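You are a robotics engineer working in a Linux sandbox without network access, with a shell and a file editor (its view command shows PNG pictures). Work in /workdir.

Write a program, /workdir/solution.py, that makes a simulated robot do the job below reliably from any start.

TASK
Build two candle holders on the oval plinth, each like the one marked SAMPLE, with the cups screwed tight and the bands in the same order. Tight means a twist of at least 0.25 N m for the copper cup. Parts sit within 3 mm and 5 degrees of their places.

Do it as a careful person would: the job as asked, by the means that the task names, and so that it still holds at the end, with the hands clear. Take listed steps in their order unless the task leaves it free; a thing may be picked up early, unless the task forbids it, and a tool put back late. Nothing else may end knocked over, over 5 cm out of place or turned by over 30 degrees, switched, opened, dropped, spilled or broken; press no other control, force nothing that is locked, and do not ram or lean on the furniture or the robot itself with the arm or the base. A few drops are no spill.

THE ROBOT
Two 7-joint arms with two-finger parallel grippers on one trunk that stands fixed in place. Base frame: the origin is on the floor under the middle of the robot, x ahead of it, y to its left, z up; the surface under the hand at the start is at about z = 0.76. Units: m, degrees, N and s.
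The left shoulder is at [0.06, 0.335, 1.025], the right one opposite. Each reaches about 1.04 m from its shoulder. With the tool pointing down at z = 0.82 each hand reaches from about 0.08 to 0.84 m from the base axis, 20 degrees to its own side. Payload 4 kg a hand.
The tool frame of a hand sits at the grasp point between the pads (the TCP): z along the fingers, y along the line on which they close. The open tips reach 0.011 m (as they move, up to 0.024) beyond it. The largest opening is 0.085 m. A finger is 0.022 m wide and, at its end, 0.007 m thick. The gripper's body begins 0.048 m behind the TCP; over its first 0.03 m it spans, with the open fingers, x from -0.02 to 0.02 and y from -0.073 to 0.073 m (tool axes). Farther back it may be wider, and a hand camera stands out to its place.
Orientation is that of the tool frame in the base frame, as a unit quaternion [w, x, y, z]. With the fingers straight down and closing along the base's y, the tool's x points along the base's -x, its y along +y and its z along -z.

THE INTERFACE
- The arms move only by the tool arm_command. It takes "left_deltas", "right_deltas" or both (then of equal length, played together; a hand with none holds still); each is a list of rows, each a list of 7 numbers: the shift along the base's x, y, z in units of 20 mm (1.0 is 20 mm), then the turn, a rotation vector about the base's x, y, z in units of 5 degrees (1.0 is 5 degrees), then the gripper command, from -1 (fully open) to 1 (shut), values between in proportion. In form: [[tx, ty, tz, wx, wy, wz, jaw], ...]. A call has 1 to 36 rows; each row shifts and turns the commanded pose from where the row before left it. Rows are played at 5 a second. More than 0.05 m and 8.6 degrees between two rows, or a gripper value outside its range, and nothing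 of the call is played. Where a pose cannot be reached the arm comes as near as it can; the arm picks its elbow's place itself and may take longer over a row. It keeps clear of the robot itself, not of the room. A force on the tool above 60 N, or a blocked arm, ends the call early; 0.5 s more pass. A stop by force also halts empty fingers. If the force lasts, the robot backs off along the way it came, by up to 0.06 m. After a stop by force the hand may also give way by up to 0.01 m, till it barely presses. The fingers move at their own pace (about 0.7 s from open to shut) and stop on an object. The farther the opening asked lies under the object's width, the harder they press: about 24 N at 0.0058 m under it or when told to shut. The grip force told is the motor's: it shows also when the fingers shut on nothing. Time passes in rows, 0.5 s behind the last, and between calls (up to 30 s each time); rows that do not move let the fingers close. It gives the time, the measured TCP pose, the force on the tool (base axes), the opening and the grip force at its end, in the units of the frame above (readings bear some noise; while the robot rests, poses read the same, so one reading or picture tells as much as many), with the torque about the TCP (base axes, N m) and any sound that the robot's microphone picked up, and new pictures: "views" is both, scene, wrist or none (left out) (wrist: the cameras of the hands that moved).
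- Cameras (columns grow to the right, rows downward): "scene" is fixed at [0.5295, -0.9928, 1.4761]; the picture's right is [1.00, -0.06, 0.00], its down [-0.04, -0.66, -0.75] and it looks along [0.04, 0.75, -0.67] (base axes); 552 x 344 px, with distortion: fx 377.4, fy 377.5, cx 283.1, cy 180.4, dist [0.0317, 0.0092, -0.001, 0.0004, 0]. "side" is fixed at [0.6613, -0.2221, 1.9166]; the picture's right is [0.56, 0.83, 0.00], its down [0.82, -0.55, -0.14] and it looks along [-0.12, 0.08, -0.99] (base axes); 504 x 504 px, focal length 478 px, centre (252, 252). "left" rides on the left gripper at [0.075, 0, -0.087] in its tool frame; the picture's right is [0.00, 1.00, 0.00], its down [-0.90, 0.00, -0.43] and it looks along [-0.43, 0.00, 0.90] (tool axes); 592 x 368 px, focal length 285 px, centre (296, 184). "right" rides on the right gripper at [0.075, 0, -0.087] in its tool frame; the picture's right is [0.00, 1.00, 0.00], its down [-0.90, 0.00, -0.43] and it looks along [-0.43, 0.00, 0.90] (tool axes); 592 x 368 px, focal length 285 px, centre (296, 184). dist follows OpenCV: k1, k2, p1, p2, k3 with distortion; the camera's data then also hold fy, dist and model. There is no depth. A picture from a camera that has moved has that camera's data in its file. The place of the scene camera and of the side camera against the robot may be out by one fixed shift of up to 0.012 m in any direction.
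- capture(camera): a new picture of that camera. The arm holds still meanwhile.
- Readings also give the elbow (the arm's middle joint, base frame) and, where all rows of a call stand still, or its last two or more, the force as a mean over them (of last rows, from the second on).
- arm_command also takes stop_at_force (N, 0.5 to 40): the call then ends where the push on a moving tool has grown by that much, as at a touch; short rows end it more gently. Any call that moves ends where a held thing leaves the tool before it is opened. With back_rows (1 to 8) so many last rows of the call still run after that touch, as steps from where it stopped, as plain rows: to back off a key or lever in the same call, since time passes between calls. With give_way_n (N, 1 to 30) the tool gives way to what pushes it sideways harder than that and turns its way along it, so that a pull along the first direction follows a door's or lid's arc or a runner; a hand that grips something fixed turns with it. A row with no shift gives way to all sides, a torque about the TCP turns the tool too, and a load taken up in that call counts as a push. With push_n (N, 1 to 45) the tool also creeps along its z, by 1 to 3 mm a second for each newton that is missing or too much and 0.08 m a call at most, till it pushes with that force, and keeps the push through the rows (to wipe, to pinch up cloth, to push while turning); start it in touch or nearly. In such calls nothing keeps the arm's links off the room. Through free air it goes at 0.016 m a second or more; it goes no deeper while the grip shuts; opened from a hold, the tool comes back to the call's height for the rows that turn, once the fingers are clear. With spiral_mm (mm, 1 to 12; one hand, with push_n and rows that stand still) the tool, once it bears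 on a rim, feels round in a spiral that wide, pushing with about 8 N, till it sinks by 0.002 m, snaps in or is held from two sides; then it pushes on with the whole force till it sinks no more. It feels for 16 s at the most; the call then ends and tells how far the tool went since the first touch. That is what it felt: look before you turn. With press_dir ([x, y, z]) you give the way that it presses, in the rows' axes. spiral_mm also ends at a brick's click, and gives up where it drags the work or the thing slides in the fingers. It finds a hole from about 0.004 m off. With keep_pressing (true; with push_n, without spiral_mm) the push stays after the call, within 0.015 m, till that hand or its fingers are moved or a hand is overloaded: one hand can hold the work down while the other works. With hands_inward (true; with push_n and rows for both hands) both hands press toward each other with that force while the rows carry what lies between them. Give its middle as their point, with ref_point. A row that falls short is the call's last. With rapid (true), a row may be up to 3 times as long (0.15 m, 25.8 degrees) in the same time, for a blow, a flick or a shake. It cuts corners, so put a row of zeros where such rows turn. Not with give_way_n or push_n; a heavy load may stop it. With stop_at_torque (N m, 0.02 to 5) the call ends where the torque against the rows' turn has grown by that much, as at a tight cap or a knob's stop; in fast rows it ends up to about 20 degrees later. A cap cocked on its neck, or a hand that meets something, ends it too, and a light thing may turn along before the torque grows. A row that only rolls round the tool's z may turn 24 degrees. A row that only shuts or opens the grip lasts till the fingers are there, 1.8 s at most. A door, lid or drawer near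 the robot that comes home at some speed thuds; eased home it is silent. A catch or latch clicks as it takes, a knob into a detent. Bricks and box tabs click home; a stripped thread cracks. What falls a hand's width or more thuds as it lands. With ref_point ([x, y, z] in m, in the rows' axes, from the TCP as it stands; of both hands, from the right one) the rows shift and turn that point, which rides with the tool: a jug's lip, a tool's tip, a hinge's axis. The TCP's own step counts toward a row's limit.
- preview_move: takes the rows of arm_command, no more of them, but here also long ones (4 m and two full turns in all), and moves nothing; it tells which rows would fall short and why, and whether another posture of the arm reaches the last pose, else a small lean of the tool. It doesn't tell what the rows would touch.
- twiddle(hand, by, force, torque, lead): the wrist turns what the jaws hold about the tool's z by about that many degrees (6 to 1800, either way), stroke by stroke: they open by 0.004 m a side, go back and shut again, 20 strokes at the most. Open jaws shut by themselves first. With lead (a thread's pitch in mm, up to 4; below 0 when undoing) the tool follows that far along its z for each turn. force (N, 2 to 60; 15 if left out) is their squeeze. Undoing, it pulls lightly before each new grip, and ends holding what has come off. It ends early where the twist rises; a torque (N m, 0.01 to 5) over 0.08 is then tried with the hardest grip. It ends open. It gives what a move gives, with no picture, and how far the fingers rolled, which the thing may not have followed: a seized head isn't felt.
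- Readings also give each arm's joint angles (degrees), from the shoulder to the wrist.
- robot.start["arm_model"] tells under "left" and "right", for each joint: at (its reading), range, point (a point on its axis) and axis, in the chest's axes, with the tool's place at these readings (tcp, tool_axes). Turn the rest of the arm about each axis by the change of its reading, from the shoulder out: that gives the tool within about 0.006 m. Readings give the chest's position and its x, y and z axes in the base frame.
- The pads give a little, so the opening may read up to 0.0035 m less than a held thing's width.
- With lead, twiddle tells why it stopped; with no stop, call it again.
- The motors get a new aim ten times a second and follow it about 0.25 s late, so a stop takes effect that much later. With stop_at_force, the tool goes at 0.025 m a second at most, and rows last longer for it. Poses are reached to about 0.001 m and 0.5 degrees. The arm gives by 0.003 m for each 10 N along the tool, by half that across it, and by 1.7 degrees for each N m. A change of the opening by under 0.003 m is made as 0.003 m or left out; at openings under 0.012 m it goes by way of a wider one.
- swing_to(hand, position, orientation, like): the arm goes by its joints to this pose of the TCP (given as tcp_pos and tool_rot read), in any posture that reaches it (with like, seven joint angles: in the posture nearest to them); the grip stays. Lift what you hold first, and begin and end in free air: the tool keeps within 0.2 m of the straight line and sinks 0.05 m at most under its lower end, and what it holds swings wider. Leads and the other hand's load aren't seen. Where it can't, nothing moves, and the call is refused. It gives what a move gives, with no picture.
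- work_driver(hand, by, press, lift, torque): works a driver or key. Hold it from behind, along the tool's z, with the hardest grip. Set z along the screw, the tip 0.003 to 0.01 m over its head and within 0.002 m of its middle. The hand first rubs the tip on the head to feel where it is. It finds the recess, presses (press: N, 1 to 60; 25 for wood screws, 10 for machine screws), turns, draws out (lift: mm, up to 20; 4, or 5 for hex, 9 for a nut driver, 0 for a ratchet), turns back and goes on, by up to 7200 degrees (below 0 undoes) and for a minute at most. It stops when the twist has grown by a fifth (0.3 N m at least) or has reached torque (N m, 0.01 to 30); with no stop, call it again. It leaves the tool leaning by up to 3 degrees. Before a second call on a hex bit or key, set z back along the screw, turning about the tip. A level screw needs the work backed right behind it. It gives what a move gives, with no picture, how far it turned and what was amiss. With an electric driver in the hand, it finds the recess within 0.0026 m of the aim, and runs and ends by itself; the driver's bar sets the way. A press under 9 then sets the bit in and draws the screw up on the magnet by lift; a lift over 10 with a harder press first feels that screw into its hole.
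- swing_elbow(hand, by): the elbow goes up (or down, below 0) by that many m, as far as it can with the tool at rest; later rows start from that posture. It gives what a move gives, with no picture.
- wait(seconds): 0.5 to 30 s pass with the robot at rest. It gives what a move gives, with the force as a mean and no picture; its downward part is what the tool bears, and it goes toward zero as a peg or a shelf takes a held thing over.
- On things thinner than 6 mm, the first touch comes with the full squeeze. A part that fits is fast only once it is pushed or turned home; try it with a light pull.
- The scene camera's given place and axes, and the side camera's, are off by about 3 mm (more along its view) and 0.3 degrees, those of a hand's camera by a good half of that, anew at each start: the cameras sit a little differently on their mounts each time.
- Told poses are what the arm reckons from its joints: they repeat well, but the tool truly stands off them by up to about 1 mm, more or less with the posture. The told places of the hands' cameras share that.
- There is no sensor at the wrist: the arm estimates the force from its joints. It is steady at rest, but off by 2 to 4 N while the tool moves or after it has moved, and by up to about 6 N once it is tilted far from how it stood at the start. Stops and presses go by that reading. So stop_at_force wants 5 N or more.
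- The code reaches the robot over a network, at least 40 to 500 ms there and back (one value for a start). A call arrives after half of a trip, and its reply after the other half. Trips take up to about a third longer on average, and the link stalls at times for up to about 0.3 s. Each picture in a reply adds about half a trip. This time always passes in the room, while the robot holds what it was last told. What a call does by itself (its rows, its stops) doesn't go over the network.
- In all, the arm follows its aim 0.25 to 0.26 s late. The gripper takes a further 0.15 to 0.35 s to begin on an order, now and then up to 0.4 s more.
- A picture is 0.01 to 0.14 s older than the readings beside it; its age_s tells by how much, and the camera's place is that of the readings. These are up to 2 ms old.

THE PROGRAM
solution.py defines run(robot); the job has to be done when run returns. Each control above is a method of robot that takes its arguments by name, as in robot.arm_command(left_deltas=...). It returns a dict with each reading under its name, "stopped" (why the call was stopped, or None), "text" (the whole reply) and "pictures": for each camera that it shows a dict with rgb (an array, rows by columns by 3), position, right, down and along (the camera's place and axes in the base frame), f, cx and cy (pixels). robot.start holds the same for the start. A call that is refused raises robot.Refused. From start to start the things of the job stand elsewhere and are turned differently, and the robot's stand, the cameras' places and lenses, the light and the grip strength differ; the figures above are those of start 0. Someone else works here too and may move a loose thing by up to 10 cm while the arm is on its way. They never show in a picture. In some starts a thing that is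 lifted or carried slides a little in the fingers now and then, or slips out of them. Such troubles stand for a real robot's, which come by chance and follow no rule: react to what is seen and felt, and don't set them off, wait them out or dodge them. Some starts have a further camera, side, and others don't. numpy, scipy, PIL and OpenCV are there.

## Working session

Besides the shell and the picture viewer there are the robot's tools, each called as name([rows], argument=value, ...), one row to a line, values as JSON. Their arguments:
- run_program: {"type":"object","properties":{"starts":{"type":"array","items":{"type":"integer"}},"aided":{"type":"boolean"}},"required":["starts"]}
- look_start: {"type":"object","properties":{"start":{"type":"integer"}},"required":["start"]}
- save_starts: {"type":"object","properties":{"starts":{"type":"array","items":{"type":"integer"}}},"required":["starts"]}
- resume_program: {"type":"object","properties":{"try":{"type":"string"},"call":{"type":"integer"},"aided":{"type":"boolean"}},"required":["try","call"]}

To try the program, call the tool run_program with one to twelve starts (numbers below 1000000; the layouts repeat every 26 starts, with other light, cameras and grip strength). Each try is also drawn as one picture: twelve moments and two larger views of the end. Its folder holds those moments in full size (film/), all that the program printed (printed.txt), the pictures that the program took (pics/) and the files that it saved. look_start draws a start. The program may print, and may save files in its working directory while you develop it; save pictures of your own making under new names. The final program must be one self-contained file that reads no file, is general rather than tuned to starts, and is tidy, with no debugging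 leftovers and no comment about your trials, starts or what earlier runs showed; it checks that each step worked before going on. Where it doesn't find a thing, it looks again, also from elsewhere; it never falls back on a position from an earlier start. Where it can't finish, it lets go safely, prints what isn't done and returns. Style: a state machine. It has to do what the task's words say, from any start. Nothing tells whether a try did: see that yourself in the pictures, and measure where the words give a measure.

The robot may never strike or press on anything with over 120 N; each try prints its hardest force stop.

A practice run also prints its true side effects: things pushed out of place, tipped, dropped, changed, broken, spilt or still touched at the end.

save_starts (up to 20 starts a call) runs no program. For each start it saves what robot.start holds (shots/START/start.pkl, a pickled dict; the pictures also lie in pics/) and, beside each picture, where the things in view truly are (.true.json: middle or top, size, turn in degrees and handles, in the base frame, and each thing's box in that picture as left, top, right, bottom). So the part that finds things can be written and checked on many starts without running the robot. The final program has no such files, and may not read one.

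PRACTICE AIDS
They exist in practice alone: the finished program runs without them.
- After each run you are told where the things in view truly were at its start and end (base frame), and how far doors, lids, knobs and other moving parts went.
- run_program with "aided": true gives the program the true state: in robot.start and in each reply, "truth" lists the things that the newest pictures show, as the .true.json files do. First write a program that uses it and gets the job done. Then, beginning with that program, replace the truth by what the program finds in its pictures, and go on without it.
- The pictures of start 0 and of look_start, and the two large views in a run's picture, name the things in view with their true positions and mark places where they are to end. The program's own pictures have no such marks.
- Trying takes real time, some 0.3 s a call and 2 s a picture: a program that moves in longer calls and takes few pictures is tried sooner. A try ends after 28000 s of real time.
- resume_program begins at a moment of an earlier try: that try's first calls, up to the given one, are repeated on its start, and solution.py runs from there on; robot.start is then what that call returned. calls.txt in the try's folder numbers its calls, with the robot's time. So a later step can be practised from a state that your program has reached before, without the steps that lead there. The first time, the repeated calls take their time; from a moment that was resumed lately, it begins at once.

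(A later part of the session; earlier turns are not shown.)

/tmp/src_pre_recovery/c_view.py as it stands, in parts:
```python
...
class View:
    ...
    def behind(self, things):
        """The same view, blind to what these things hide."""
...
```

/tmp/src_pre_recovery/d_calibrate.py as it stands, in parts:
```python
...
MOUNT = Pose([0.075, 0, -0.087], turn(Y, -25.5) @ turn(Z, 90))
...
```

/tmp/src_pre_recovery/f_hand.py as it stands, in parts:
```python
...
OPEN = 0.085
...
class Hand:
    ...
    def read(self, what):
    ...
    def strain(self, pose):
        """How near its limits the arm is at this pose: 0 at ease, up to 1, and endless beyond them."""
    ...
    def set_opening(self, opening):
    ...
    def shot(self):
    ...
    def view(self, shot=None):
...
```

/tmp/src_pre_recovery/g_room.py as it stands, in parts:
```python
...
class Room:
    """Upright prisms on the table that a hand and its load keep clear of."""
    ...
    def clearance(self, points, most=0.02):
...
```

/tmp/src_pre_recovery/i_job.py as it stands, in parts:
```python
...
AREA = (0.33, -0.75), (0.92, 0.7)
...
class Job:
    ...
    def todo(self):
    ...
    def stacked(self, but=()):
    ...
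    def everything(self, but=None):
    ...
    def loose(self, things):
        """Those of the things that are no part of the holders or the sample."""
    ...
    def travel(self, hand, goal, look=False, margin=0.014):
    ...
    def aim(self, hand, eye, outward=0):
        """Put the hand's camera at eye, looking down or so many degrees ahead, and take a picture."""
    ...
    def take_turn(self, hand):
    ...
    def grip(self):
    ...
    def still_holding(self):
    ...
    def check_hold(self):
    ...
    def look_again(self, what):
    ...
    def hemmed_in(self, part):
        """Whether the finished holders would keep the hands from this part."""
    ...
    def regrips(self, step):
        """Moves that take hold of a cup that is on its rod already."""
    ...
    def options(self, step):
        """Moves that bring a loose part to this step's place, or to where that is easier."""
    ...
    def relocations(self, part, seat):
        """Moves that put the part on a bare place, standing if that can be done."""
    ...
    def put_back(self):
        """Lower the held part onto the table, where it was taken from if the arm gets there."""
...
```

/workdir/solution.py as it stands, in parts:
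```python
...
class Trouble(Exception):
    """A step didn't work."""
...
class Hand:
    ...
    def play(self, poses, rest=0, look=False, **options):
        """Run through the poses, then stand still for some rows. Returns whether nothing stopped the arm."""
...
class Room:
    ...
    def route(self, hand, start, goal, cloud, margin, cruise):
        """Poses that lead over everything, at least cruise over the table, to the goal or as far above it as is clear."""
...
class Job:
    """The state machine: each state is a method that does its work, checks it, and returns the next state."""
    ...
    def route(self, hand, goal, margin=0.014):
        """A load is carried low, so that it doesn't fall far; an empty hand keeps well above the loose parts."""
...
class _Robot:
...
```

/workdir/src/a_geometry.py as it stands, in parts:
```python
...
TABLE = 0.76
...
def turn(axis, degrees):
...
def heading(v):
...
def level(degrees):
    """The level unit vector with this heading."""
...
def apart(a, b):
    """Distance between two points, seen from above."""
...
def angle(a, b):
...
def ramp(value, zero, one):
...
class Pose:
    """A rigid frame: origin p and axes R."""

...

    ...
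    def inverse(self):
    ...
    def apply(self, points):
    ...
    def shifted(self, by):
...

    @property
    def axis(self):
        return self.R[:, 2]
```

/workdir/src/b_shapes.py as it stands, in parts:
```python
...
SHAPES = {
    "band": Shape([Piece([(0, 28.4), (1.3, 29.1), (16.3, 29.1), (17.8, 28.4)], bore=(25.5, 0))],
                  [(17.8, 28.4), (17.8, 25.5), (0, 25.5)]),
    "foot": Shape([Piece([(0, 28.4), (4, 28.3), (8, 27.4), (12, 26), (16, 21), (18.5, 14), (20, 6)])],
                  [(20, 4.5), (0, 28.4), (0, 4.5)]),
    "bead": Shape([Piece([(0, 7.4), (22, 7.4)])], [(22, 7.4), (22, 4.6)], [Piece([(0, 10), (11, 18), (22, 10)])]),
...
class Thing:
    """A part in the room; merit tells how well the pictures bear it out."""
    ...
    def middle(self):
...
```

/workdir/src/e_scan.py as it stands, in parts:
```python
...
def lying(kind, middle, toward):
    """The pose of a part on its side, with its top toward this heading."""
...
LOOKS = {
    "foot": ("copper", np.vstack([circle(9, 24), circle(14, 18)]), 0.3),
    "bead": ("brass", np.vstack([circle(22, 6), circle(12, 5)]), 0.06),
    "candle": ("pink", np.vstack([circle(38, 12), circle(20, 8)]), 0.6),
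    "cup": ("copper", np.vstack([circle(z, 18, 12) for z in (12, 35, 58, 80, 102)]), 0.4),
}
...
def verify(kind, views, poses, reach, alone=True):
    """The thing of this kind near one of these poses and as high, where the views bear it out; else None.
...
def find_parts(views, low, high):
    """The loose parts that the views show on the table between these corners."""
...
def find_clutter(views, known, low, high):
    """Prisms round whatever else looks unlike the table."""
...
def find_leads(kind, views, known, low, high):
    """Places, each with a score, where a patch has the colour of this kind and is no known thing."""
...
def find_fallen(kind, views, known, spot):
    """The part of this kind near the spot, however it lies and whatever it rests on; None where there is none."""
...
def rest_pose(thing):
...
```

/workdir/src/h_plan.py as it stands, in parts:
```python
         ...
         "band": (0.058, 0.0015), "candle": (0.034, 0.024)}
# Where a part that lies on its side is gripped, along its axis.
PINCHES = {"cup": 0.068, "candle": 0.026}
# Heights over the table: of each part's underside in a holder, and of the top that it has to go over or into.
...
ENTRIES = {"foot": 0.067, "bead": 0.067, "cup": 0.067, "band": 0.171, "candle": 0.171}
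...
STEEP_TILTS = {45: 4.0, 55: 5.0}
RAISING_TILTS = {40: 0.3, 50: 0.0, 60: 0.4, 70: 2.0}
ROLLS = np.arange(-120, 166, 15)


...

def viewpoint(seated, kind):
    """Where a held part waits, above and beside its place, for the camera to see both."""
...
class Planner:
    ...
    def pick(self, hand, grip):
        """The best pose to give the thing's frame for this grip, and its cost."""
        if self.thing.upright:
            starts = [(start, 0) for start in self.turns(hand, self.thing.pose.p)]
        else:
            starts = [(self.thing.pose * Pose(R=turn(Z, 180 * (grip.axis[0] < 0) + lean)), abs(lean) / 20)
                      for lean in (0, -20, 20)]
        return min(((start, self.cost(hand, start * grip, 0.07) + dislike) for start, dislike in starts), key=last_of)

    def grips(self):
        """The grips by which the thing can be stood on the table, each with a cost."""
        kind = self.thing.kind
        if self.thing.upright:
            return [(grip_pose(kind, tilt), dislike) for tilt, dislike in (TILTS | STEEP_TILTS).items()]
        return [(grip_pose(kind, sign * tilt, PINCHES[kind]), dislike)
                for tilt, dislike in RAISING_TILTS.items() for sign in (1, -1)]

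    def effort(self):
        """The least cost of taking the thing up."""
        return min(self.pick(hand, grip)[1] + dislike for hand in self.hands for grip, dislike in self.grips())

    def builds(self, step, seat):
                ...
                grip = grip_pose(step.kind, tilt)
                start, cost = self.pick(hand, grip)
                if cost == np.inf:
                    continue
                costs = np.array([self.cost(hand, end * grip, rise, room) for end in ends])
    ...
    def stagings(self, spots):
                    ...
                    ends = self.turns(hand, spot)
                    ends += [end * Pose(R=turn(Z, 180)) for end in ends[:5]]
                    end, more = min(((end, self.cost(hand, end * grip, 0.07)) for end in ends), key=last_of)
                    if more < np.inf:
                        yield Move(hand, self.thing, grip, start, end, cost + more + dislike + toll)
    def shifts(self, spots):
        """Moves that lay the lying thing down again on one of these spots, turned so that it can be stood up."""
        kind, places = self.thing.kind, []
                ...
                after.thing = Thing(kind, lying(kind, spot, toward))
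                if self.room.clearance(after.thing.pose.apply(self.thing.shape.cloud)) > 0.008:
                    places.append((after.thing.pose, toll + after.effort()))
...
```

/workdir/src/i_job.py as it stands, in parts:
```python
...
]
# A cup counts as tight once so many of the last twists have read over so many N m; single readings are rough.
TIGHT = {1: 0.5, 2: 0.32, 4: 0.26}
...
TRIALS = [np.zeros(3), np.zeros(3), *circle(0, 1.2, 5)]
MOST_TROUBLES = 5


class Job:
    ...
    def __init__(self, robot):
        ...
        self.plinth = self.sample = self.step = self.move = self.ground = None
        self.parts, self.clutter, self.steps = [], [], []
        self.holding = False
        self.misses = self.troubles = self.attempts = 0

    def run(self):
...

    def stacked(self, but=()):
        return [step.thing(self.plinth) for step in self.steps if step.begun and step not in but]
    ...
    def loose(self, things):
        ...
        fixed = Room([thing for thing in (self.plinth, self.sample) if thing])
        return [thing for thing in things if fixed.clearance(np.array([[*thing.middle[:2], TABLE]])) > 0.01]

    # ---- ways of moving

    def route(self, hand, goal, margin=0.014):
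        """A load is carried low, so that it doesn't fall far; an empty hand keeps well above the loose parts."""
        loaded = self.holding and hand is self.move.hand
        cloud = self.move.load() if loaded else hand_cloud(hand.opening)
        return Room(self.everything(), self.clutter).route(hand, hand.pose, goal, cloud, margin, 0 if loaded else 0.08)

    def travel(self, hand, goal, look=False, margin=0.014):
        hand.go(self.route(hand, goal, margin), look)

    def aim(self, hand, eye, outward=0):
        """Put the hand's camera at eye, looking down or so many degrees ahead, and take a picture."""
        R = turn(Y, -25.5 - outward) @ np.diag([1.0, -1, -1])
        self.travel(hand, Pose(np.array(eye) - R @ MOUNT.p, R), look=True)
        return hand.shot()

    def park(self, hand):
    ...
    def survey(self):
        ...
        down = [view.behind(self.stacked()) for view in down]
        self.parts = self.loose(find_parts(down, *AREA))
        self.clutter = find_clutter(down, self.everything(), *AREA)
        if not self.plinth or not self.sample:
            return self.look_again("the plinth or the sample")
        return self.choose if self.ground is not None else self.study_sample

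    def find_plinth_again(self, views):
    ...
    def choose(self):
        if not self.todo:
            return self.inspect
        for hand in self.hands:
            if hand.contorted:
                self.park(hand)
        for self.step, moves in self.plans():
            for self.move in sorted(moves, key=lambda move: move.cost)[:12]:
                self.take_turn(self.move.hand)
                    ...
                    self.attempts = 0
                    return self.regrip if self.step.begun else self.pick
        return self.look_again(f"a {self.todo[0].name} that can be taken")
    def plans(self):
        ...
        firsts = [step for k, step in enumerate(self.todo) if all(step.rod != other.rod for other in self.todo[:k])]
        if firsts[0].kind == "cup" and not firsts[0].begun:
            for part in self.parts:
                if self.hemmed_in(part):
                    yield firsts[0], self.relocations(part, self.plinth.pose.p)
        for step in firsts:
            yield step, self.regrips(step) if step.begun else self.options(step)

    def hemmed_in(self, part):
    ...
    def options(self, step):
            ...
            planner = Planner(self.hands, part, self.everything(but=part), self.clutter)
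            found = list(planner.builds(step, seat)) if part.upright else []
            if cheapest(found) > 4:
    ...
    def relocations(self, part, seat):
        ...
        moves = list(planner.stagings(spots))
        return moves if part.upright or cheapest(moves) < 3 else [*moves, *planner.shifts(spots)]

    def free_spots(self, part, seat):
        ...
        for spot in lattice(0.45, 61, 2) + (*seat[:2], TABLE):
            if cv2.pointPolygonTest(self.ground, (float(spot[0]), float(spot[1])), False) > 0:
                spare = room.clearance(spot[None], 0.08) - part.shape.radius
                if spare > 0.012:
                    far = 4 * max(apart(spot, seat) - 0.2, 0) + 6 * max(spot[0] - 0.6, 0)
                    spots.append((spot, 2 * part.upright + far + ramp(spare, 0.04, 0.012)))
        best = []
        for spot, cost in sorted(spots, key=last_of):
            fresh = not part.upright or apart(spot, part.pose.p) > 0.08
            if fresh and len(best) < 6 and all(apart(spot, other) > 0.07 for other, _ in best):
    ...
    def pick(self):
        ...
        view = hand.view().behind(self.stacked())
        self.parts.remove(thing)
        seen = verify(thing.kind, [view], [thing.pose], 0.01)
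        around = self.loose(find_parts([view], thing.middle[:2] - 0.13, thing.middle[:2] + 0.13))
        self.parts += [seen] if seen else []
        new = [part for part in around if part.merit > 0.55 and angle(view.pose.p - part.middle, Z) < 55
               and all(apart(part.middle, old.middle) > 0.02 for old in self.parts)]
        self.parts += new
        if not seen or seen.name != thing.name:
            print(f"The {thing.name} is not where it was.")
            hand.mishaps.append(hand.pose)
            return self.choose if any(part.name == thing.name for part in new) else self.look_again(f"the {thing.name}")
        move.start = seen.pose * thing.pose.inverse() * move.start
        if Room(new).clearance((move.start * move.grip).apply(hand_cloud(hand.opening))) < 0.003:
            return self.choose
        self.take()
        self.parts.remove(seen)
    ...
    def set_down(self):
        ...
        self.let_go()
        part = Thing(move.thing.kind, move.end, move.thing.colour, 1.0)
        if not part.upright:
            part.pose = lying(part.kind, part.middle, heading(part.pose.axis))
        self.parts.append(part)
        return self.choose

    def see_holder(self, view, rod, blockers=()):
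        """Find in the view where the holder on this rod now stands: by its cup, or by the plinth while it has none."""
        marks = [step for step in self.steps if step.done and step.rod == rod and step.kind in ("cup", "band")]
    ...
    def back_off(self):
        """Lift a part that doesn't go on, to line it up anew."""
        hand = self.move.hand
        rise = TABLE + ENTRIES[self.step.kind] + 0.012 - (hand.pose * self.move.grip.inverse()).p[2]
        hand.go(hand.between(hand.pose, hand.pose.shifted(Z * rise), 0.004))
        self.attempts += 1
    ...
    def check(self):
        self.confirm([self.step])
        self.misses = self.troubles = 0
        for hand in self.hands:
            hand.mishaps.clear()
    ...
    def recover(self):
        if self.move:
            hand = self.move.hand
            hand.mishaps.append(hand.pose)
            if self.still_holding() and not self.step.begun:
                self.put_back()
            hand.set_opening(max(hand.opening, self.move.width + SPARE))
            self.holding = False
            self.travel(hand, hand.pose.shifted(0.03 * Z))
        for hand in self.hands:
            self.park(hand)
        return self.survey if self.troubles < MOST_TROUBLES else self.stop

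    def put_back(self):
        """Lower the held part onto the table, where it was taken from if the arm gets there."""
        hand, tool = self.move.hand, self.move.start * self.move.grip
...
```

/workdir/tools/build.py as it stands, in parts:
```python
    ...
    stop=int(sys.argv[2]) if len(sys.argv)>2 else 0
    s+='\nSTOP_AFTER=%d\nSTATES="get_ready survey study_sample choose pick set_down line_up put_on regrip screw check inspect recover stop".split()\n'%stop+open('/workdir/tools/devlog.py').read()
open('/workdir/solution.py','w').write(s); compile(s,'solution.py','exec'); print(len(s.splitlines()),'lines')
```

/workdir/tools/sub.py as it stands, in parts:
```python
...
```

```bash
cd /workdir && cat > /tmp/ed.py <<'EOF'
exec(open('/workdir/tools/sub.py').read())
sub('h','''# Where a part that lies on its side is gripped, along its axis.
PINCHES = {"cup": 0.068, "candle": 0.026}''','''# Where a part that doesn't stand is gripped, along its axis.
PINCHES = {"foot": 0.002, "bead": 0.011, "cup": 0.068, "candle": 0.026}''')
sub('h','''RAISING_TILTS = {40: 0.3, 50: 0.0, 60: 0.4, 70: 2.0}
''','''RAISING_TILTS = {40: 0.3, 50: 0.0, 60: 0.4, 70: 2.0}
FLIPPING_TILTS = (105, 120, 130, 140)
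''')
sub('h','''        if self.thing.upright:
            starts = [(start, 0) for start in self.turns(hand, self.thing.pose.p)]
        else:
            starts = [(self.thing.pose * Pose(R=turn(Z, 180 * (grip.axis[0] < 0) + lean)), abs(lean) / 20)
                      for lean in (0, -20, 20)]
        return min(((start, self.cost(hand, start * grip, 0.07) + dislike) for start, dislike in starts), key=last_of)

    def grips(self):
        """The grips by which the thing can be stood on the table, each with a cost."""
        kind = self.thing.kind
        if self.thing.upright:
            return [(grip_pose(kind, tilt), dislike) for tilt, dislike in (TILTS | STEEP_TILTS).items()]
        return [(grip_pose(kind, sign * tilt, PINCHES[kind]), dislike)
                for tilt, dislike in RAISING_TILTS.items() for sign in (1, -1)]

    def effort(self):
        """The least cost of taking the thing up."""
        return min(self.pick(hand, grip)[1] + dislike for hand in self.hands for grip, dislike in self.grips())
''','''        starts = [self.thing.pose * Pose(R=turn(Z, yaw)) for yaw in range(0, 360, 15)]
        return min(((start, self.cost(hand, start * grip, 0.07) + 3 * abs(start.R[2, 1]))
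                    for start in starts if abs(start.R[2, 1]) < 0.45), key=last_of)

    def grips(self):
        """The grips by which the thing can be stood on the table, each with a cost."""
        thing, grips = self.thing, []
        if thing.tilt < 60:
            room_below = 0.003 * Z * (thing.pose.p[2] > TABLE)
            grips += [(grip_pose(thing.kind, tilt).shifted(room_below), dislike)
                      for tilt, dislike in (TILTS | STEEP_TILTS).items()]
        if thing.tilt > 35:
            tilts = RAISING_TILTS | dict.fromkeys(FLIPPING_TILTS if thing.kind == "foot" else (), 3.0)
            grips += [(grip_pose(thing.kind, sign * tilt, PINCHES[thing.kind]), dislike)
                      for tilt, dislike in tilts.items() for sign in (1, -1)]
        return grips

    def effort(self):
        """The least cost of taking the thing up."""
        return min(self.pick(hand, grip)[1] + dislike for hand in self.hands for grip, dislike in self.grips())

    def release(self, grip):
        """The thing's pose over a spot as it is let go: standing, or, if held from below, about to tip onto its underside."""
        if grip.axis[2] < 0:
            return Pose()
        pose = Pose(R=turn(Y, 60 * np.sign(grip.axis[0])))
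        points = np.vstack([self.thing.shape.cloud, grip.apply(self.cloud) - 0.01 * pose.R[2]])
        return pose.shifted(-pose.apply(points)[:, 2].min() * Z)
''')
sub('h','''                    ends += [end * Pose(R=turn(Z, 180)) for end in ends[:5]]
''','''                    ends += [end * Pose(R=turn(Z, 180)) for end in ends[:5]]
                    ends = [end * release for end in ends]
''')
sub('h','''                start, cost = self.pick(hand, grip)
                for spot, toll in spots if cost < np.inf else ():
                    ends = self.turns''','''                (start, cost), release = self.pick(hand, grip), self.release(grip)
                for spot, toll in spots if cost < np.inf else ():
                    ends = self.turns''')
sub('h','''                if self.room.clearance(after.thing.pose.apply(self.thing.shape.cloud)) > 0.008:''','''                if self.room.clearance(after.thing.cloud) > 0.008:''')
sub('h','''"""Moves that lay the lying thing down again on one of these spots, turned so that it can be stood up."""''','''"""Moves that lay the thing on one of these spots, turned so that it can be stood up from there."""''')

# ---- job
sub('i','''# A cup counts as tight''','''# Close looks at a spot: the camera's place from it, and how many degrees it looks ahead.
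CLOSE_LOOKS = [((0, 0, 0.18), 0), ((-0.02, 0.12, 0.17), 0), ((-0.14, 0, 0.15), 30), ((-0.02, -0.12, 0.17), 0), ((0.1, 0, 0.18), 0)]
# A cup counts as tight''')
sub('i','''MOST_TROUBLES = 5
''','''MOST_TROUBLES = 6
MOST_MOVES = 12
''')
sub('i','''        self.parts, self.clutter, self.steps = [], [], []
        self.holding = False
        self.misses = self.troubles = self.attempts = 0
''','''        self.parts, self.clutter, self.steps, self.leads = [], [], [], []
        self.suspects = set()
        self.holding = False
        self.misses = self.troubles = self.attempts = self.moves = 0
''')
sub('i','''        return [thing for thing in things if fixed.clearance(np.array([[*thing.middle[:2], TABLE]])) > 0.01]
''','''        return [thing for thing in things if fixed.clearance(np.array([[*thing.middle[:2], TABLE]])) > 0.01]

    def short_of(self, kind):
        return sum(step.kind == kind and not step.begun for step in self.steps) > sum(part.kind == kind for part in self.parts)

    def believed(self, part):
        """A part that may have fallen can look upright from afar; it is believed only where it was so before."""
        return part.kind not in self.suspects or any(
            old.kind == part.kind and np.linalg.norm(old.middle - part.middle) < 0.008 and angle(old.pose.axis, part.pose.axis) < 20
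            for old in self.parts)

    def doubt(self, thing):
        """Forget the part; all of its kind that turn up anew are to be looked at closely."""
        self.parts = [part for part in self.parts if part.kind != thing.kind or apart(part.middle, thing.middle) > 0.015]
        self.suspects |= {thing.kind} & LOOKS.keys()
''')
sub('i','''    def aim(self, hand, eye, outward=0):
        """Put the hand's camera at eye, looking down or so many degrees ahead, and take a picture."""
        R = turn(Y, -25.5 - outward) @ np.diag([1.0, -1, -1])
        self.travel(hand, Pose(np.array(eye) - R @ MOUNT.p, R), look=True)
        return hand.shot()
''','''    def aim(self, hand, eye, outward=0):
        self.travel(hand, lookout(eye, outward), look=True)
        return hand.shot()
''')
sub('h','''def viewpoint(seated, kind):''','''def lookout(eye, outward):
    """The tool pose that has the hand's camera at eye, looking down or so many degrees ahead."""
    R = turn(Y, -25.5 - outward) @ np.diag([1.0, -1, -1])
    return Pose(np.array(eye) - R @ MOUNT.p, R)


def viewpoint(seated, kind):''')
sub('i','''        self.parts = self.loose(find_parts(down, *AREA))
        self.clutter = find_clutter(down, self.everything(), *AREA)
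        if not self.plinth or not self.sample:
            return self.look_again("the plinth or the sample")
        return self.choose if self.ground is not None else self.study_sample
''','''        self.parts = [part for part in self.loose(find_parts(down, *AREA)) if self.believed(part)]
        self.clutter = find_clutter(down, self.everything(), *AREA)
        if not self.plinth or not self.sample:
            return self.look_again("the plinth or the sample")
        if not self.steps:
            return self.study_sample
        last = self.move.start.p if self.move else self.plinth.middle
        leads = [(kind, spot, score - 0.5 * min(apart(spot, last), apart(spot, self.plinth.middle)))
                 for kind in LOOKS if self.short_of(kind)
                 for spot, score in find_leads(kind, down, self.everything(but=self.plinth), *AREA)]
        self.leads = [(kind, spot) for kind, spot, _ in sorted(leads, key=last_of, reverse=True)[:4]]
        return self.examine

    def examine(self):
        """Look closely, from several sides, at the next spot where a missing part may lie."""
        self.leads = [(kind, spot) for kind, spot in self.leads if self.short_of(kind)]
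        if not self.leads:
            return self.choose
        kind, spot = self.leads.pop(0)
        hand = min(self.hands, key=lambda hand: apart(hand.shoulder, spot))
        self.take_turn(hand)
        looks = [(spot + offset + SHAPES[kind].height * Z, outward) for offset, outward in CLOSE_LOOKS]
        self.travel(hand, hand.pose.shifted(0.03 * Z))
        hand.opening = OPEN
        views = [hand.view(self.aim(hand, *look)).behind(self.stacked()) for look in looks if hand.strain(lookout(*look)) < 1]
        part = find_fallen(kind, views, self.everything(but=self.plinth), spot) if views else None
        if part:
            part.pose = rest_pose(part) or part.pose
            print(f"A {kind} is found at {np.round(part.middle, 3)}, tilted by {part.tilt:.0f} degrees.")
            self.parts.append(part)
            self.clutter = [row for row in self.clutter if Room([part]).clearance(np.array([[*row[:2], TABLE]])) > 0.015]
        return self.examine
''')
sub('i','''        if not self.todo:
            return self.inspect
        for hand''','''        if not self.todo:
            return self.inspect
        self.moves += 1
        if self.moves > MOST_MOVES:
            print(f"Moving parts about doesn't get the {self.todo[0].name} any further.")
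            return self.stop
        for hand''')
sub('i','''        if firsts[0].kind == "cup" and not firsts[0].begun:
            for part in self.parts:
                if self.hemmed_in(part):
                    yield firsts[0], self.relocations(part, self.plinth.pose.p)
        for step in firsts:
            yield step, self.regrips(step) if step.begun else self.options(step)
''','''        cup_next = firsts[0].kind == "cup" and not firsts[0].begun
        for part in self.parts:
            if self.astray(part) or cup_next and self.hemmed_in(part):
                yield firsts[0], self.relocations(part, self.plinth.pose.p)
        for step in firsts:
            yield step, self.regrips(step) if step.begun else self.options(step)
        for step in firsts:
            wanted = [part for part in self.parts if part.name == step.name]
            for part in self.parts:
                if any(0 < apart(part.middle, other.middle) < part.shape.radius + other.shape.radius + 0.04 for other in wanted):
                    yield step, self.relocations(part, self.plinth.pose.p)

    def astray(self, part):
        """Whether the part has come to rest on something or against the plinth."""
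        return not rest_pose(part) or Room([self.plinth]).clearance(part.cloud) < 0.003
''')
sub('i','''            found = list(planner.builds(step, seat)) if part.upright else []''','''            found = list(planner.builds(step, seat)) if part.upright and rest_pose(part) else []''')
sub('i','''        return moves if part.upright or cheapest(moves) < 3 else [*moves, *planner.shifts(spots)]''','''        rolls = part.kind in ("cup", "candle") and not part.upright
        return [*moves, *planner.shifts(spots)] if rolls and cheapest(moves) > 3 else moves''')
sub('i','''            if cv2.pointPolygonTest(self.ground, (float(spot[0]), float(spot[1])), False) > 0:
                spare = room.clearance(spot[None], 0.08) - part.shape.radius
                if spare > 0.012:
                    far = 4 * max(apart(spot, seat) - 0.2, 0) + 6 * max(spot[0] - 0.6, 0)
                    spots.append((spot, 2 * part.upright + far + ramp(spare, 0.04, 0.012)))''','''            inside = cv2.pointPolygonTest(self.ground, (float(spot[0]), float(spot[1])), True)
            spare = room.clearance(spot[None], 0.08) - part.shape.radius if inside > 0 else 0
            if spare > 0.012:
                far = 4 * max(apart(spot, seat) - 0.2, 0) + 6 * max(spot[0] - 0.6, 0)
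                spots.append((spot, 2 * part.upright + far + ramp(spare, 0.04, 0.012) + 0.5 * ramp(inside, 0.04, 0)))''')
sub('i','''            fresh = not part.upright or apart(spot, part.pose.p) > 0.08''','''            fresh = not part.upright or self.astray(part) or apart(spot, part.pose.p) > 0.08''')
sub('i','''        self.parts.remove(thing)
        seen = verify(thing.kind, [view], [thing.pose], 0.01)
        around = self.loose(find_parts([view], thing.middle[:2] - 0.13, thing.middle[:2] + 0.13))
        self.parts += [seen] if seen else []
        new = [part for part in around if part.merit > 0.55 and angle(view.pose.p - part.middle, Z) < 55
               and all(apart(part.middle, old.middle) > 0.02 for old in self.parts)]
        self.parts += new
        if not seen or seen.name != thing.name:
            print(f"The {thing.name} is not where it was.")
            hand.mishaps.append(hand.pose)
            return self.choose if any(part.name == thing.name for part in new) else self.look_again(f"the {thing.name}")
''','''        self.parts.remove(thing)
        seen = verify(thing.kind, [view], [thing.pose], 0.01, alone=False)
        around = self.loose(find_parts([view], thing.middle[:2] - 0.13, thing.middle[:2] + 0.13))
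        self.parts += [seen] if seen else []
        new = [part for part in around if part.merit > 0.55 and angle(view.pose.p - part.middle, Z) < 55
               and self.believed(part) and all(apart(part.middle, old.middle) > 0.02 for old in self.parts)]
        self.parts += new
        if not seen or seen.name != thing.name:
            print(f"The {thing.name} is not where it was.")
            hand.mishaps.append(hand.pose)
            if any(part.name == thing.name for part in new):
                return self.choose
            self.doubt(thing)
            return self.look_again(f"the {thing.name}")
''')
sub('i','''        part = Thing(move.thing.kind, move.end, move.thing.colour, 1.0)
        if not part.upright:
            part.pose = lying(part.kind, part.middle, heading(part.pose.axis))
        self.parts.append(part)
        return self.choose
''','''        part = Thing(move.thing.kind, move.end, move.thing.colour, 1.0)
        if not rest_pose(part):
            self.leads = [(part.kind, np.array([*part.middle[:2], TABLE]))]
            return self.examine
        part.pose = rest_pose(part)
        self.parts.append(part)
        return self.choose
''')
sub('i','''        hand = self.move.hand
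        rise = TABLE + ENTRIES''','''        hand = self.move.hand
        self.check_hold()
        rise = TABLE + ENTRIES''')
sub('i','''        self.misses = self.troubles = 0
''','''        self.misses = self.troubles = self.moves = 0
''')
sub('i','''        if self.move:
            hand = self.move.hand
            hand.mishaps.append(hand.pose)
            if self.still_holding() and not self.step.begun:
                self.put_back()
            hand.set_opening(max(hand.opening, self.move.width + SPARE))
            self.holding = False
            self.travel(hand, hand.pose.shifted(0.03 * Z))
''','''        if self.move:
            move, hand, step = self.move, self.move.hand, self.step
            hand.mishaps.append(hand.pose)
            if self.still_holding() and not step.begun:
                self.put_back()
            hand.set_opening(max(hand.opening, move.width + SPARE))
            self.holding = False
            self.doubt(move.thing)
            if move.builds and not step.begun and apart((hand.pose * move.grip.inverse()).p, move.end.p) < 0.006:
                print(f"The {step.name} was lost right over its place.")
                step.begun, step.done = True, step.kind != "cup"
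                return self.check
            self.travel(hand, hand.pose.shifted(0.03 * Z))
''')
EOF
python3 /tmp/ed.py; sed -i 's/get_ready survey study_sample/get_ready survey examine study_sample/' tools/build.py; cat tools/plantest.py
```

```text
exec(open('/workdir/tools/dev.py').read())
import time,collections
LAY=pickle.load(open('/workdir/tools/layouts.pkl','rb'))
class R:
    start={}
    Refused=RuntimeError
def make(s,rng=None):
    things,res,smp=LAY[s]; job=Job(R); P=[]
    for kind,col,c,yaw,ly in things:
        if kind=='plinth': job.plinth=Thing(kind,Pose([*c[:2],TABLE],turn(Z,yaw))); continue
        P.append(Thing(kind,lying(kind,c,yaw) if ly else Pose([*c[:2],TABLE]),col,0.9))
    cups=[p for p in P if p.kind=='cup']
    if len(cups)<2:
        cand=[r for r in res if r[0][1]<-0.15 and r[0][0]<0.8 and r[2]>0.3 and Room(P+[job.plinth]).clearance(lying('cup',r[0],r[1]).apply(SHAPES['cup'].cloud))>0.004]
        if cand:
            m,h,_=max(cand,key=lambda r:r[2]); P.append(Thing('cup',lying('cup',m,h+(180*rng.integers(2) if rng else 0)),None,0.9))
        else:
            r=rng or np.random.default_rng(s)
            for k in range(999):
                po=lying('cup',np.array([r.uniform(0.5,0.75),r.uniform(-0.55,-0.2),0.8]),r.uniform(0,360))
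                if Room(P+[job.plinth]).clearance(po.apply(SHAPES['cup'].cloud))>0.012: break
            P.append(Thing('cup',po,None,0.9))
    job.parts=P
    d=smp-job.plinth.pose.p
    if not 0.08<d[0]<0.25 or not -0.25<d[1]<0.1: smp=job.plinth.pose.p+(0.15,-0.1,0)
    smp={1:(0.809,-0.14),2:(0.855,-0.266),13:(0.755,-0.142)}.get(s,smp)
    job.sample=Thing('sample',Pose([*smp[:2],TABLE+0.085]))
    order=['silver','black','pink','silver']
    cols=collections.Counter(p.colour for p in P if p.kind=='band')
    order=[c for c,n in cols.items() for _ in range((n+1)//2)][:4]
    rods = sorted((-1, 1), key=lambda rod: -job.plinth.pose.apply(X * rod)[0])
    job.steps = [Step(rod, kind) for kind in ("foot", "bead") for rod in rods]
    for rod in rods: job.steps += [Step(rod, "cup"), *(Step(rod, "band", colour, k) for k, colour in enumerate(order))]
    job.steps += [Step(rod, "candle") for rod in rods]
    job.ground = cv2.convexHull(np.float32([thing.middle[:2] for thing in (*job.parts, job.plinth)]))
    return job
def sim(s,seed=None,verbose=False):
    rng=np.random.default_rng(seed*100+s) if seed else None
    job=make(s,rng); log=[]; n=0; tmax=0
    while job.todo and n<30:
        n+=1
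        t0=time.time(); O=[]
        for rep in (0,1):
            for step,O in job.plans():
                if O: break
            O=sorted(O,key=lambda m:m.cost)
            if rep==0: tmax=max(tmax,time.time()-t0)
            if not (rep==0 and O and rng and rng.random()<0.2): break
            th=O[0].thing
            for k in range(99):
                a=rng.uniform(0,360); po=th.pose.shifted(level(a)*rng.uniform(0.04,0.1)); po=po.turned(turn(Z,rng.uniform(-30,30)),po.p)
                if 0.45<po.p[0]<0.8 and Room(job.everything(but=th)).clearance(po.apply(th.shape.cloud))>0.008: th.pose=po; break
        if not O:
            log.append('STUCK %s %s'%(step.name,[(np.round(p.middle[:2],2).tolist(),round(heading(p.pose.axis)) if not p.upright else 'U') for p in job.parts if p.name==step.name])); break
        m=O[0]; tilt=angle(m.grip.axis,-Z)
        if verbose or m.cost>3 or (not m.builds and m.thing.kind!='cup') or angle(m.end.axis,Z)>45: log.append('%s%s:%s t%.0f c%.1f%s'%(m.hand.name[0],'' if m.builds else '*' if angle(m.end.axis,Z)<45 else '~',m.thing.name,tilt,m.cost,' sw%d'%(m.sweep[0]-m.sweep[1]) if m.sweep else ''))
        elif m.sweep: log.append('sw%d'%(m.sweep[0]-m.sweep[1]))
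        job.parts.remove(m.thing)
        if m.builds: step.begun=step.done=True
        else:
            part=Thing(m.thing.kind,m.end,m.thing.colour,1.0)
            if not part.upright: part.pose=lying(part.kind,part.middle,heading(part.pose.axis))
            job.parts.append(part)
    print(s,'n',n,'cpu %.1f'%tmax,' | '.join(log),flush=True)
if __name__=='__main__':
    seed=int(sys.argv[1])
    for s in (map(int,sys.argv[2].split(',')) if len(sys.argv)>2 else range(26)): sim(s,seed,len(sys.argv)>3)
```

```bash
cd /workdir && cat > /tmp/ed.py <<'EOF'
exec(open('/workdir/tools/sub.py').read())
sub('h','room_below = 0.003 * Z * (thing.pose.p[2] > TABLE)','room_below = 0.003 * Z * (not rest_pose(thing))')
sub('i','MOST_MOVES = 12','MOST_MOVES = 16')
sub('i','return self.regrip if self.step.begun else self.pick','return self.regrip if self.on_holder else self.pick')
sub('i','if self.still_holding() and not step.begun:','if self.still_holding() and not self.on_holder:')
sub('i','''    def stacked(self, but=()):''','''    @property
    def on_holder(self):
        """Whether the part that is being moved sits on its holder already."""
        return self.move.builds and self.step.begun

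    def stacked(self, but=()):''')
EOF
python3 /tmp/ed.py
python3 - <<'EOF'
s=open('/workdir/tools/plantest.py').read()
s=s.replace("""            if not part.upright: part.pose=lying(part.kind,part.middle,heading(part.pose.axis))
""","""            part.pose=rest_pose(part) or Pose([*part.middle[:2],TABLE])
""")
s=s.replace("""    job=make(s,rng); log=[]; n=0; tmax=0
""","""    job=make(s,rng); log=[]; n=0; tmax=0
    if os.environ.get('FALL'): fall(job,np.random.default_rng(s+(seed or 0)*100),os.environ['FALL']); job.steps=job.steps[:2]
""")
s=s.replace("def sim(","""def fall(job,rng,how):
    kind={'flip':'foot','lean':'foot','onplinth':'foot','candle':'candle','candleon':'candle','beadlean':'bead'}[how]
    th=[p for p in job.parts if p.kind==kind][0]; P=job.plinth.pose
    for k in range(999):
        spot=P.p+level(rng.uniform(0,360))*rng.uniform(0.03,0.2); yaw=rng.uniform(0,360)
        if how=='flip': po=Pose([*spot[:2],TABLE+0.02],turn(Z,yaw)@turn(Y,180-rng.uniform(0,5)))
        if how=='candle': po=lying('candle',spot,yaw)
        if how=='beadlean': po=Pose(spot,turn(Z,yaw)@turn(Y,54)); po=po.shifted(Z*(TABLE-po.apply(th.shape.cloud)[:,2].min()))
        if how=='candleon': po=lying('candle',P.apply([rng.uniform(-0.03,0.03),rng.uniform(-0.02,0.02),0]),yaw).shifted(0.016*Z)
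        if how=='onplinth': po=Pose(P.apply([rng.uniform(-0.02,0.02),rng.uniform(-0.03,0.03),0.016]))
        if how=='lean':
            sd=rng.choice([-1,1]); po=P*Pose([rng.uniform(-0.05,0.05),sd*0.047,0.013],turn(X,-sd*27))
        others=[t for t in job.everything(but=th) if how in('flip','candle','beadlean') or t is not job.plinth]
        if Room(others).clearance(po.apply(th.shape.cloud))>0.001 and 0.45<po.p[0]<0.78: break
    th.pose=po
def sim(""")
open('/workdir/tools/plantest.py','w').write(s)
EOF
(time python3 tools/plantest.py 0 > /tmp/pt0.txt) 2>&1 | grep real & (for f in flip lean; do echo $f; FALL=$f python3 tools/plantest.py 0 0,1,2,3,4,5,6,7,8,9,10,11 v; done > /tmp/pt1.txt 2>&1); wait; cat /tmp/pt0.txt | cut -c1-220; cat /tmp/pt1.txt | cut -c1-200
```

```text
real	3m35.206s
0 n 17 cpu 2.0 sw180 | sw285
1 n 19 cpu 2.0 r*:candle t0 c3.0 | sw285 | sw180
2 n 19 cpu 2.0 l:foot t25 c3.1 | l~:cup t110 c3.3 | sw90 | sw150
3 n 18 cpu 2.3 sw285 | sw285
4 n 18 cpu 2.8 sw90 | sw285
5 n 19 cpu 2.3 sw285 | r~:cup t90 c3.2 | sw285
6 n 18 cpu 2.3 l:cup t25 c3.1 sw60 | r~:cup t110 c3.3 | sw150
7 n 18 cpu 1.9 r:foot t0 c4.4 | sw285 | sw285
8 n 17 cpu 1.2 sw285 | sw285
9 n 18 cpu 1.8 sw120 | sw285
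10 n 19 cpu 1.9 sw285 | l~:cup t110 c3.5 | sw150
11 n 20 cpu 2.3 r~:cup t90 c4.3 | sw120 | l~:cup t110 c3.5 | sw285
12 n 19 cpu 2.1 l~:cup t90 c3.2 | sw150 | sw285
13 n 18 cpu 2.0 sw285 | sw285
14 n 18 cpu 2.1 sw285 | sw285
15 n 20 cpu 2.7 sw120 | r~:cup t110 c3.4 | r*:black band t45 c7.0 | sw285
16 n 20 cpu 2.1 r*:candle t15 c2.5 | sw285 | l~:cup t125 c5.3 | sw285
17 n 19 cpu 1.9 r~:cup t110 c3.3 | sw150 | sw120
18 n 19 cpu 2.2 sw90 | r~:cup t90 c3.1 | sw285
19 n 19 cpu 1.9 sw120 | r~:cup t110 c3.5 | sw120
20 n 19 cpu 2.1 r:bead t35 c4.4 | sw285 | l~:cup t90 c3.3 | sw180
21 n 18 cpu 1.8 sw285 | sw285
22 n 19 cpu 2.4 sw180 | r~:cup t90 c3.3 | sw150
23 n 19 cpu 2.3 sw150 | r~:cup t110 c5.2 | sw285
24 n 19 cpu 2.1 r~:cup t90 c3.3 | sw285 | sw285
25 n 18 cpu 1.9 sw285 | sw285
flip
0 n 3 cpu 1.1 r~:foot t130 c6.4 | r:foot t0 c2.0 | r:foot t0 c1.9
1 n 3 cpu 0.7 r~:foot t120 c5.3 | r:foot t0 c2.0 | r:foot t15 c2.4
2 n 3 cpu 0.8 r~:foot t140 c4.0 | r:foot t15 c2.4 | r:foot t0 c2.4
3 n 3 cpu 1.1 r~:foot t130 c6.2 | r:foot t0 c2.1 | l:foot t0 c1.9
4 n 3 cpu 1.0 r~:foot t140 c4.4 | l:foot t15 c2.5 | r:foot t15 c2.8
5 n 3 cpu 1.2 r~:foot t140 c7.2 | l:foot t0 c1.9 | r:foot t0 c1.9
6 n 3 cpu 0.8 l~:foot t120 c4.0 | r:foot t0 c1.9 | l:foot t15 c2.4
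7 n 3 cpu 0.9 r~:foot t140 c6.8 | r:foot t0 c2.1 | r:foot t0 c4.4
8 n 3 cpu 1.2 r~:foot t130 c4.9 | r:foot t15 c2.5 | r:foot t0 c2.0
9 n 3 cpu 1.0 l~:foot t140 c4.5 | r:foot t15 c2.4 | r:foot t0 c2.0
10 n 3 cpu 0.9 l~:foot t140 c4.5 | r:foot t0 c2.1 | r:foot t15 c2.4
11 n 3 cpu 0.7 l~:foot t130 c4.9 | r:foot t15 c2.4 | l:foot t0 c2.0
lean
0 n 3 cpu 1.2 r*:foot t25 c2.9 | r:foot t0 c2.0 | r:foot t0 c1.9
1 n 3 cpu 0.9 l*:foot t35 c4.4 | r:foot t0 c2.0 | r:foot t15 c2.4
2 n 3 cpu 1.1 l*:foot t15 c0.9 | r:foot t15 c2.4 | r:foot t0 c2.4
3 n 3 cpu 1.3 r*:foot t25 c2.0 | r:foot t0 c2.1 | l:foot t0 c1.9
4 n 3 cpu 1.2 r*:foot t25 c1.6 | l:foot t15 c2.5 | r:foot t15 c2.8
5 n 3 cpu 1.7 r*:foot t15 c1.1 | l:foot t0 c1.9 | r:foot t0 c1.9
6 n 3 cpu 1.2 l*:foot t15 c1.1 | r:foot t0 c1.9 | l:foot t15 c2.4
7 n 3 cpu 1.1 r*:foot t35 c4.7 | r:foot t0 c2.0 | r:foot t0 c4.4
8 n 3 cpu 1.6 r*:foot t15 c1.5 | r:foot t15 c2.4 | r:foot t0 c2.3
9 n 3 cpu 1.1 r*:foot t35 c4.2 | r:foot t15 c2.4 | r:foot t0 c2.0
10 n 3 cpu 0.9 r*:foot t35 c4.6 | r:foot t0 c2.1 | r:foot t15 c2.4
11 n 3 cpu 1.2 l*:foot t0 c1.8 | r:foot t15 c2.4 | l:foot t0 c1.9
```

```bash
cd /workdir && (for f in onplinth beadlean; do echo $f; FALL=$f python3 tools/plantest.py 0 0,1,2,3,4,5,6,7 v; done > /tmp/pt0.txt 2>&1) & cd /workdir; (for f in candle candleon; do echo $f; FALL=$f python3 tools/plantest.py 0 0,1,2,3,4,5,6,7 v; done > /tmp/pt1.txt 2>&1); wait; cut -c1-90 /tmp/pt0.txt /tmp/pt1.txt
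cat > /workdir/tools/exp_drop.py <<'EOF'


# ---- drop experiment (dev only): parts are let go on the way, the job's own recovery takes over
import random as _rnd
_DROPS = {}
def _maybe_drop(self):
    move, hand, step = self.move, self.move.hand, self.step
    if _DROPS.get(move.thing.kind, 0) <= 0 or not move.builds: return
    _DROPS[move.thing.kind] -= 1
    poses = self.route(hand, viewpoint(move.end, step.kind) * move.grip)
    at = [(p * move.grip.inverse()).p for p in poses]
    low = [k for k, p in enumerate(at) if p[2] < TABLE + 0.11 and k > 1]
    near = [k for k in low if Room([self.plinth]).clearance(np.array([[*at[k][:2], TABLE]]), 0.05) < 0.03]
    k = _rnd.choice(near if near and move.thing.kind == 'foot' else low)
    rows = hand.rows(poses[:k + 1]); hand.opening = move.width + 0.008
    rows += hand.rows(poses[:k + 3])[len(rows):] or [[0.0] * 6 + [hand.jaw]]
    while rows:
        hand.readings.update(hand.robot.arm_command(**{f"{hand.name}_deltas": rows[:36]})); rows = rows[36:]
    self.holding = False
    hand.play([], rest=5)
    raise Trouble("DROPPED %s at call %d, %s" % (move.thing.kind, _CTX['call'], np.round((hand.pose * move.grip.inverse()).p, 3)))
_lu = Job.line_up
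def line_up(self):
    _maybe_drop(self); return _lu(self)
Job.line_up = line_up
_ex = Job.examine
def examine(self):
    n = len(self.parts); r = _ex(self)
    if len(self.parts) > n:
        t = self.parts[-1]; tr = [u for u in self.hands[0].readings.get('truth', []) if t.kind in u['name']]
        print('   merit %.2f truth' % t.merit, [(u['centre'], u['tilt']) for u in sorted(tr, key=lambda u: apart(u['centre'], t.middle))[:1]])
    return r
Job.examine = examine
def run(robot):
    _rnd.seed(int(robot.start['left_tcp_pos'][0] * 1e4)); _DROPS.update(DROPS)
    Job(_Robot(robot)).run()
EOF
cd /workdir && python3 tools/build.py dev 4 && cat tools/exp_drop.py >> solution.py && echo 'DROPS={"foot":4,"bead":2}' >> solution.py
```

```text
onplinth
0 n 3 cpu 1.4 r*:foot t0 c3.7 | r:foot t0 c2.0 | r:foot t0 c1.9
1 n 3 cpu 1.2 r*:foot t0 c3.5 | r:foot t0 c2.0 | r:foot t0 c1.9
2 n 3 cpu 0.9 r*:foot t15 c3.4 | r:foot t15 c2.4 | r:foot t0 c2.4
3 n 3 cpu 1.4 l*:foot t0 c3.1 | r:foot t0 c2.1 | l:foot t0 c1.9
4 n 3 cpu 1.1 l*:foot t15 c3.7 | l:foot t15 c2.5 | r:foot t15 c2.8
5 n 3 cpu 1.6 r*:foot t0 c3.5 | l:foot t0 c1.9 | r:foot t0 c1.9
6 n 3 cpu 0.9 r*:foot t15 c3.6 | r:foot t0 c1.9 | l:foot t15 c2.4
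7 n 3 cpu 1.4 r*:foot t0 c3.1 | r:foot t0 c2.0 | r:foot t0 c4.4
beadlean
0 n 3 cpu 1.0 l*:bead t0 c2.4 | l:foot t15 c2.6 | r:foot t0 c1.9
1 n 3 cpu 1.2 r*:bead t25 c1.7 | r:foot t0 c2.0 | r:foot t15 c2.4
2 n 3 cpu 1.1 r*:bead t35 c3.8 | l:foot t25 c3.1 | r:foot t0 c2.4
3 n 2 cpu 1.0 r:foot t0 c2.1 | l:foot t0 c1.9
4 n 3 cpu 0.9 r*:bead t45 c9.2 | l:foot t15 c2.5 | r:foot t15 c2.8
5 n 3 cpu 1.6 l*:bead t0 c0.1 | l:foot t0 c1.9 | r:foot t0 c1.9
6 n 2 cpu 1.0 r:foot t0 c1.9 | l:foot t15 c2.4
7 n 2 cpu 3.2 r:foot t0 c2.0 | STUCK foot [([0.58, -0.32], 'U')]
candle
0 n 2 cpu 0.2 l:foot t15 c2.6 | r:foot t0 c1.9
1 n 3 cpu 1.4 r*:candle t60 c4.1 | r:foot t0 c2.0 | r:foot t15 c2.4
2 n 2 cpu 0.1 l:foot t25 c3.1 | r:foot t0 c2.4
3 n 2 cpu 0.3 r:foot t0 c2.1 | l:foot t0 c1.9
4 n 2 cpu 0.1 l:foot t15 c2.5 | r:foot t15 c2.8
5 n 2 cpu 0.2 l:foot t0 c1.9 | r:foot t0 c1.9
6 n 2 cpu 0.2 r:foot t0 c1.9 | l:foot t15 c2.4
7 n 2 cpu 0.8 r:foot t0 c2.0 | r:foot t0 c4.4
candleon
0 n 2 cpu 1.7 l:foot t15 c2.6 | r:foot t0 c2.0
1 n 2 cpu 1.4 r:foot t0 c2.0 | r:foot t15 c2.4
2 n 3 cpu 1.5 l~:candle t125 c6.0 | l:foot t25 c3.1 | r:foot t0 c2.4
3 n 3 cpu 0.9 r*:candle t50 c2.9 | r:foot t0 c2.1 | l:foot t0 c1.9
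4 n 3 cpu 1.6 l~:candle t110 c5.2 | l:foot t15 c2.5 | r:foot t15 c2.8
5 n 3 cpu 1.6 l~:candle t90 c4.4 | l:foot t0 c1.9 | r:foot t0 c1.9
6 n 3 cpu 1.6 r~:candle t90 c5.0 | r:foot t0 c1.9 | l:foot t15 c2.4
7 n 3 cpu 1.2 r*:candle t50 c2.8 | r:foot t0 c2.0 | r:foot t0 c4.4
1813 lines
```

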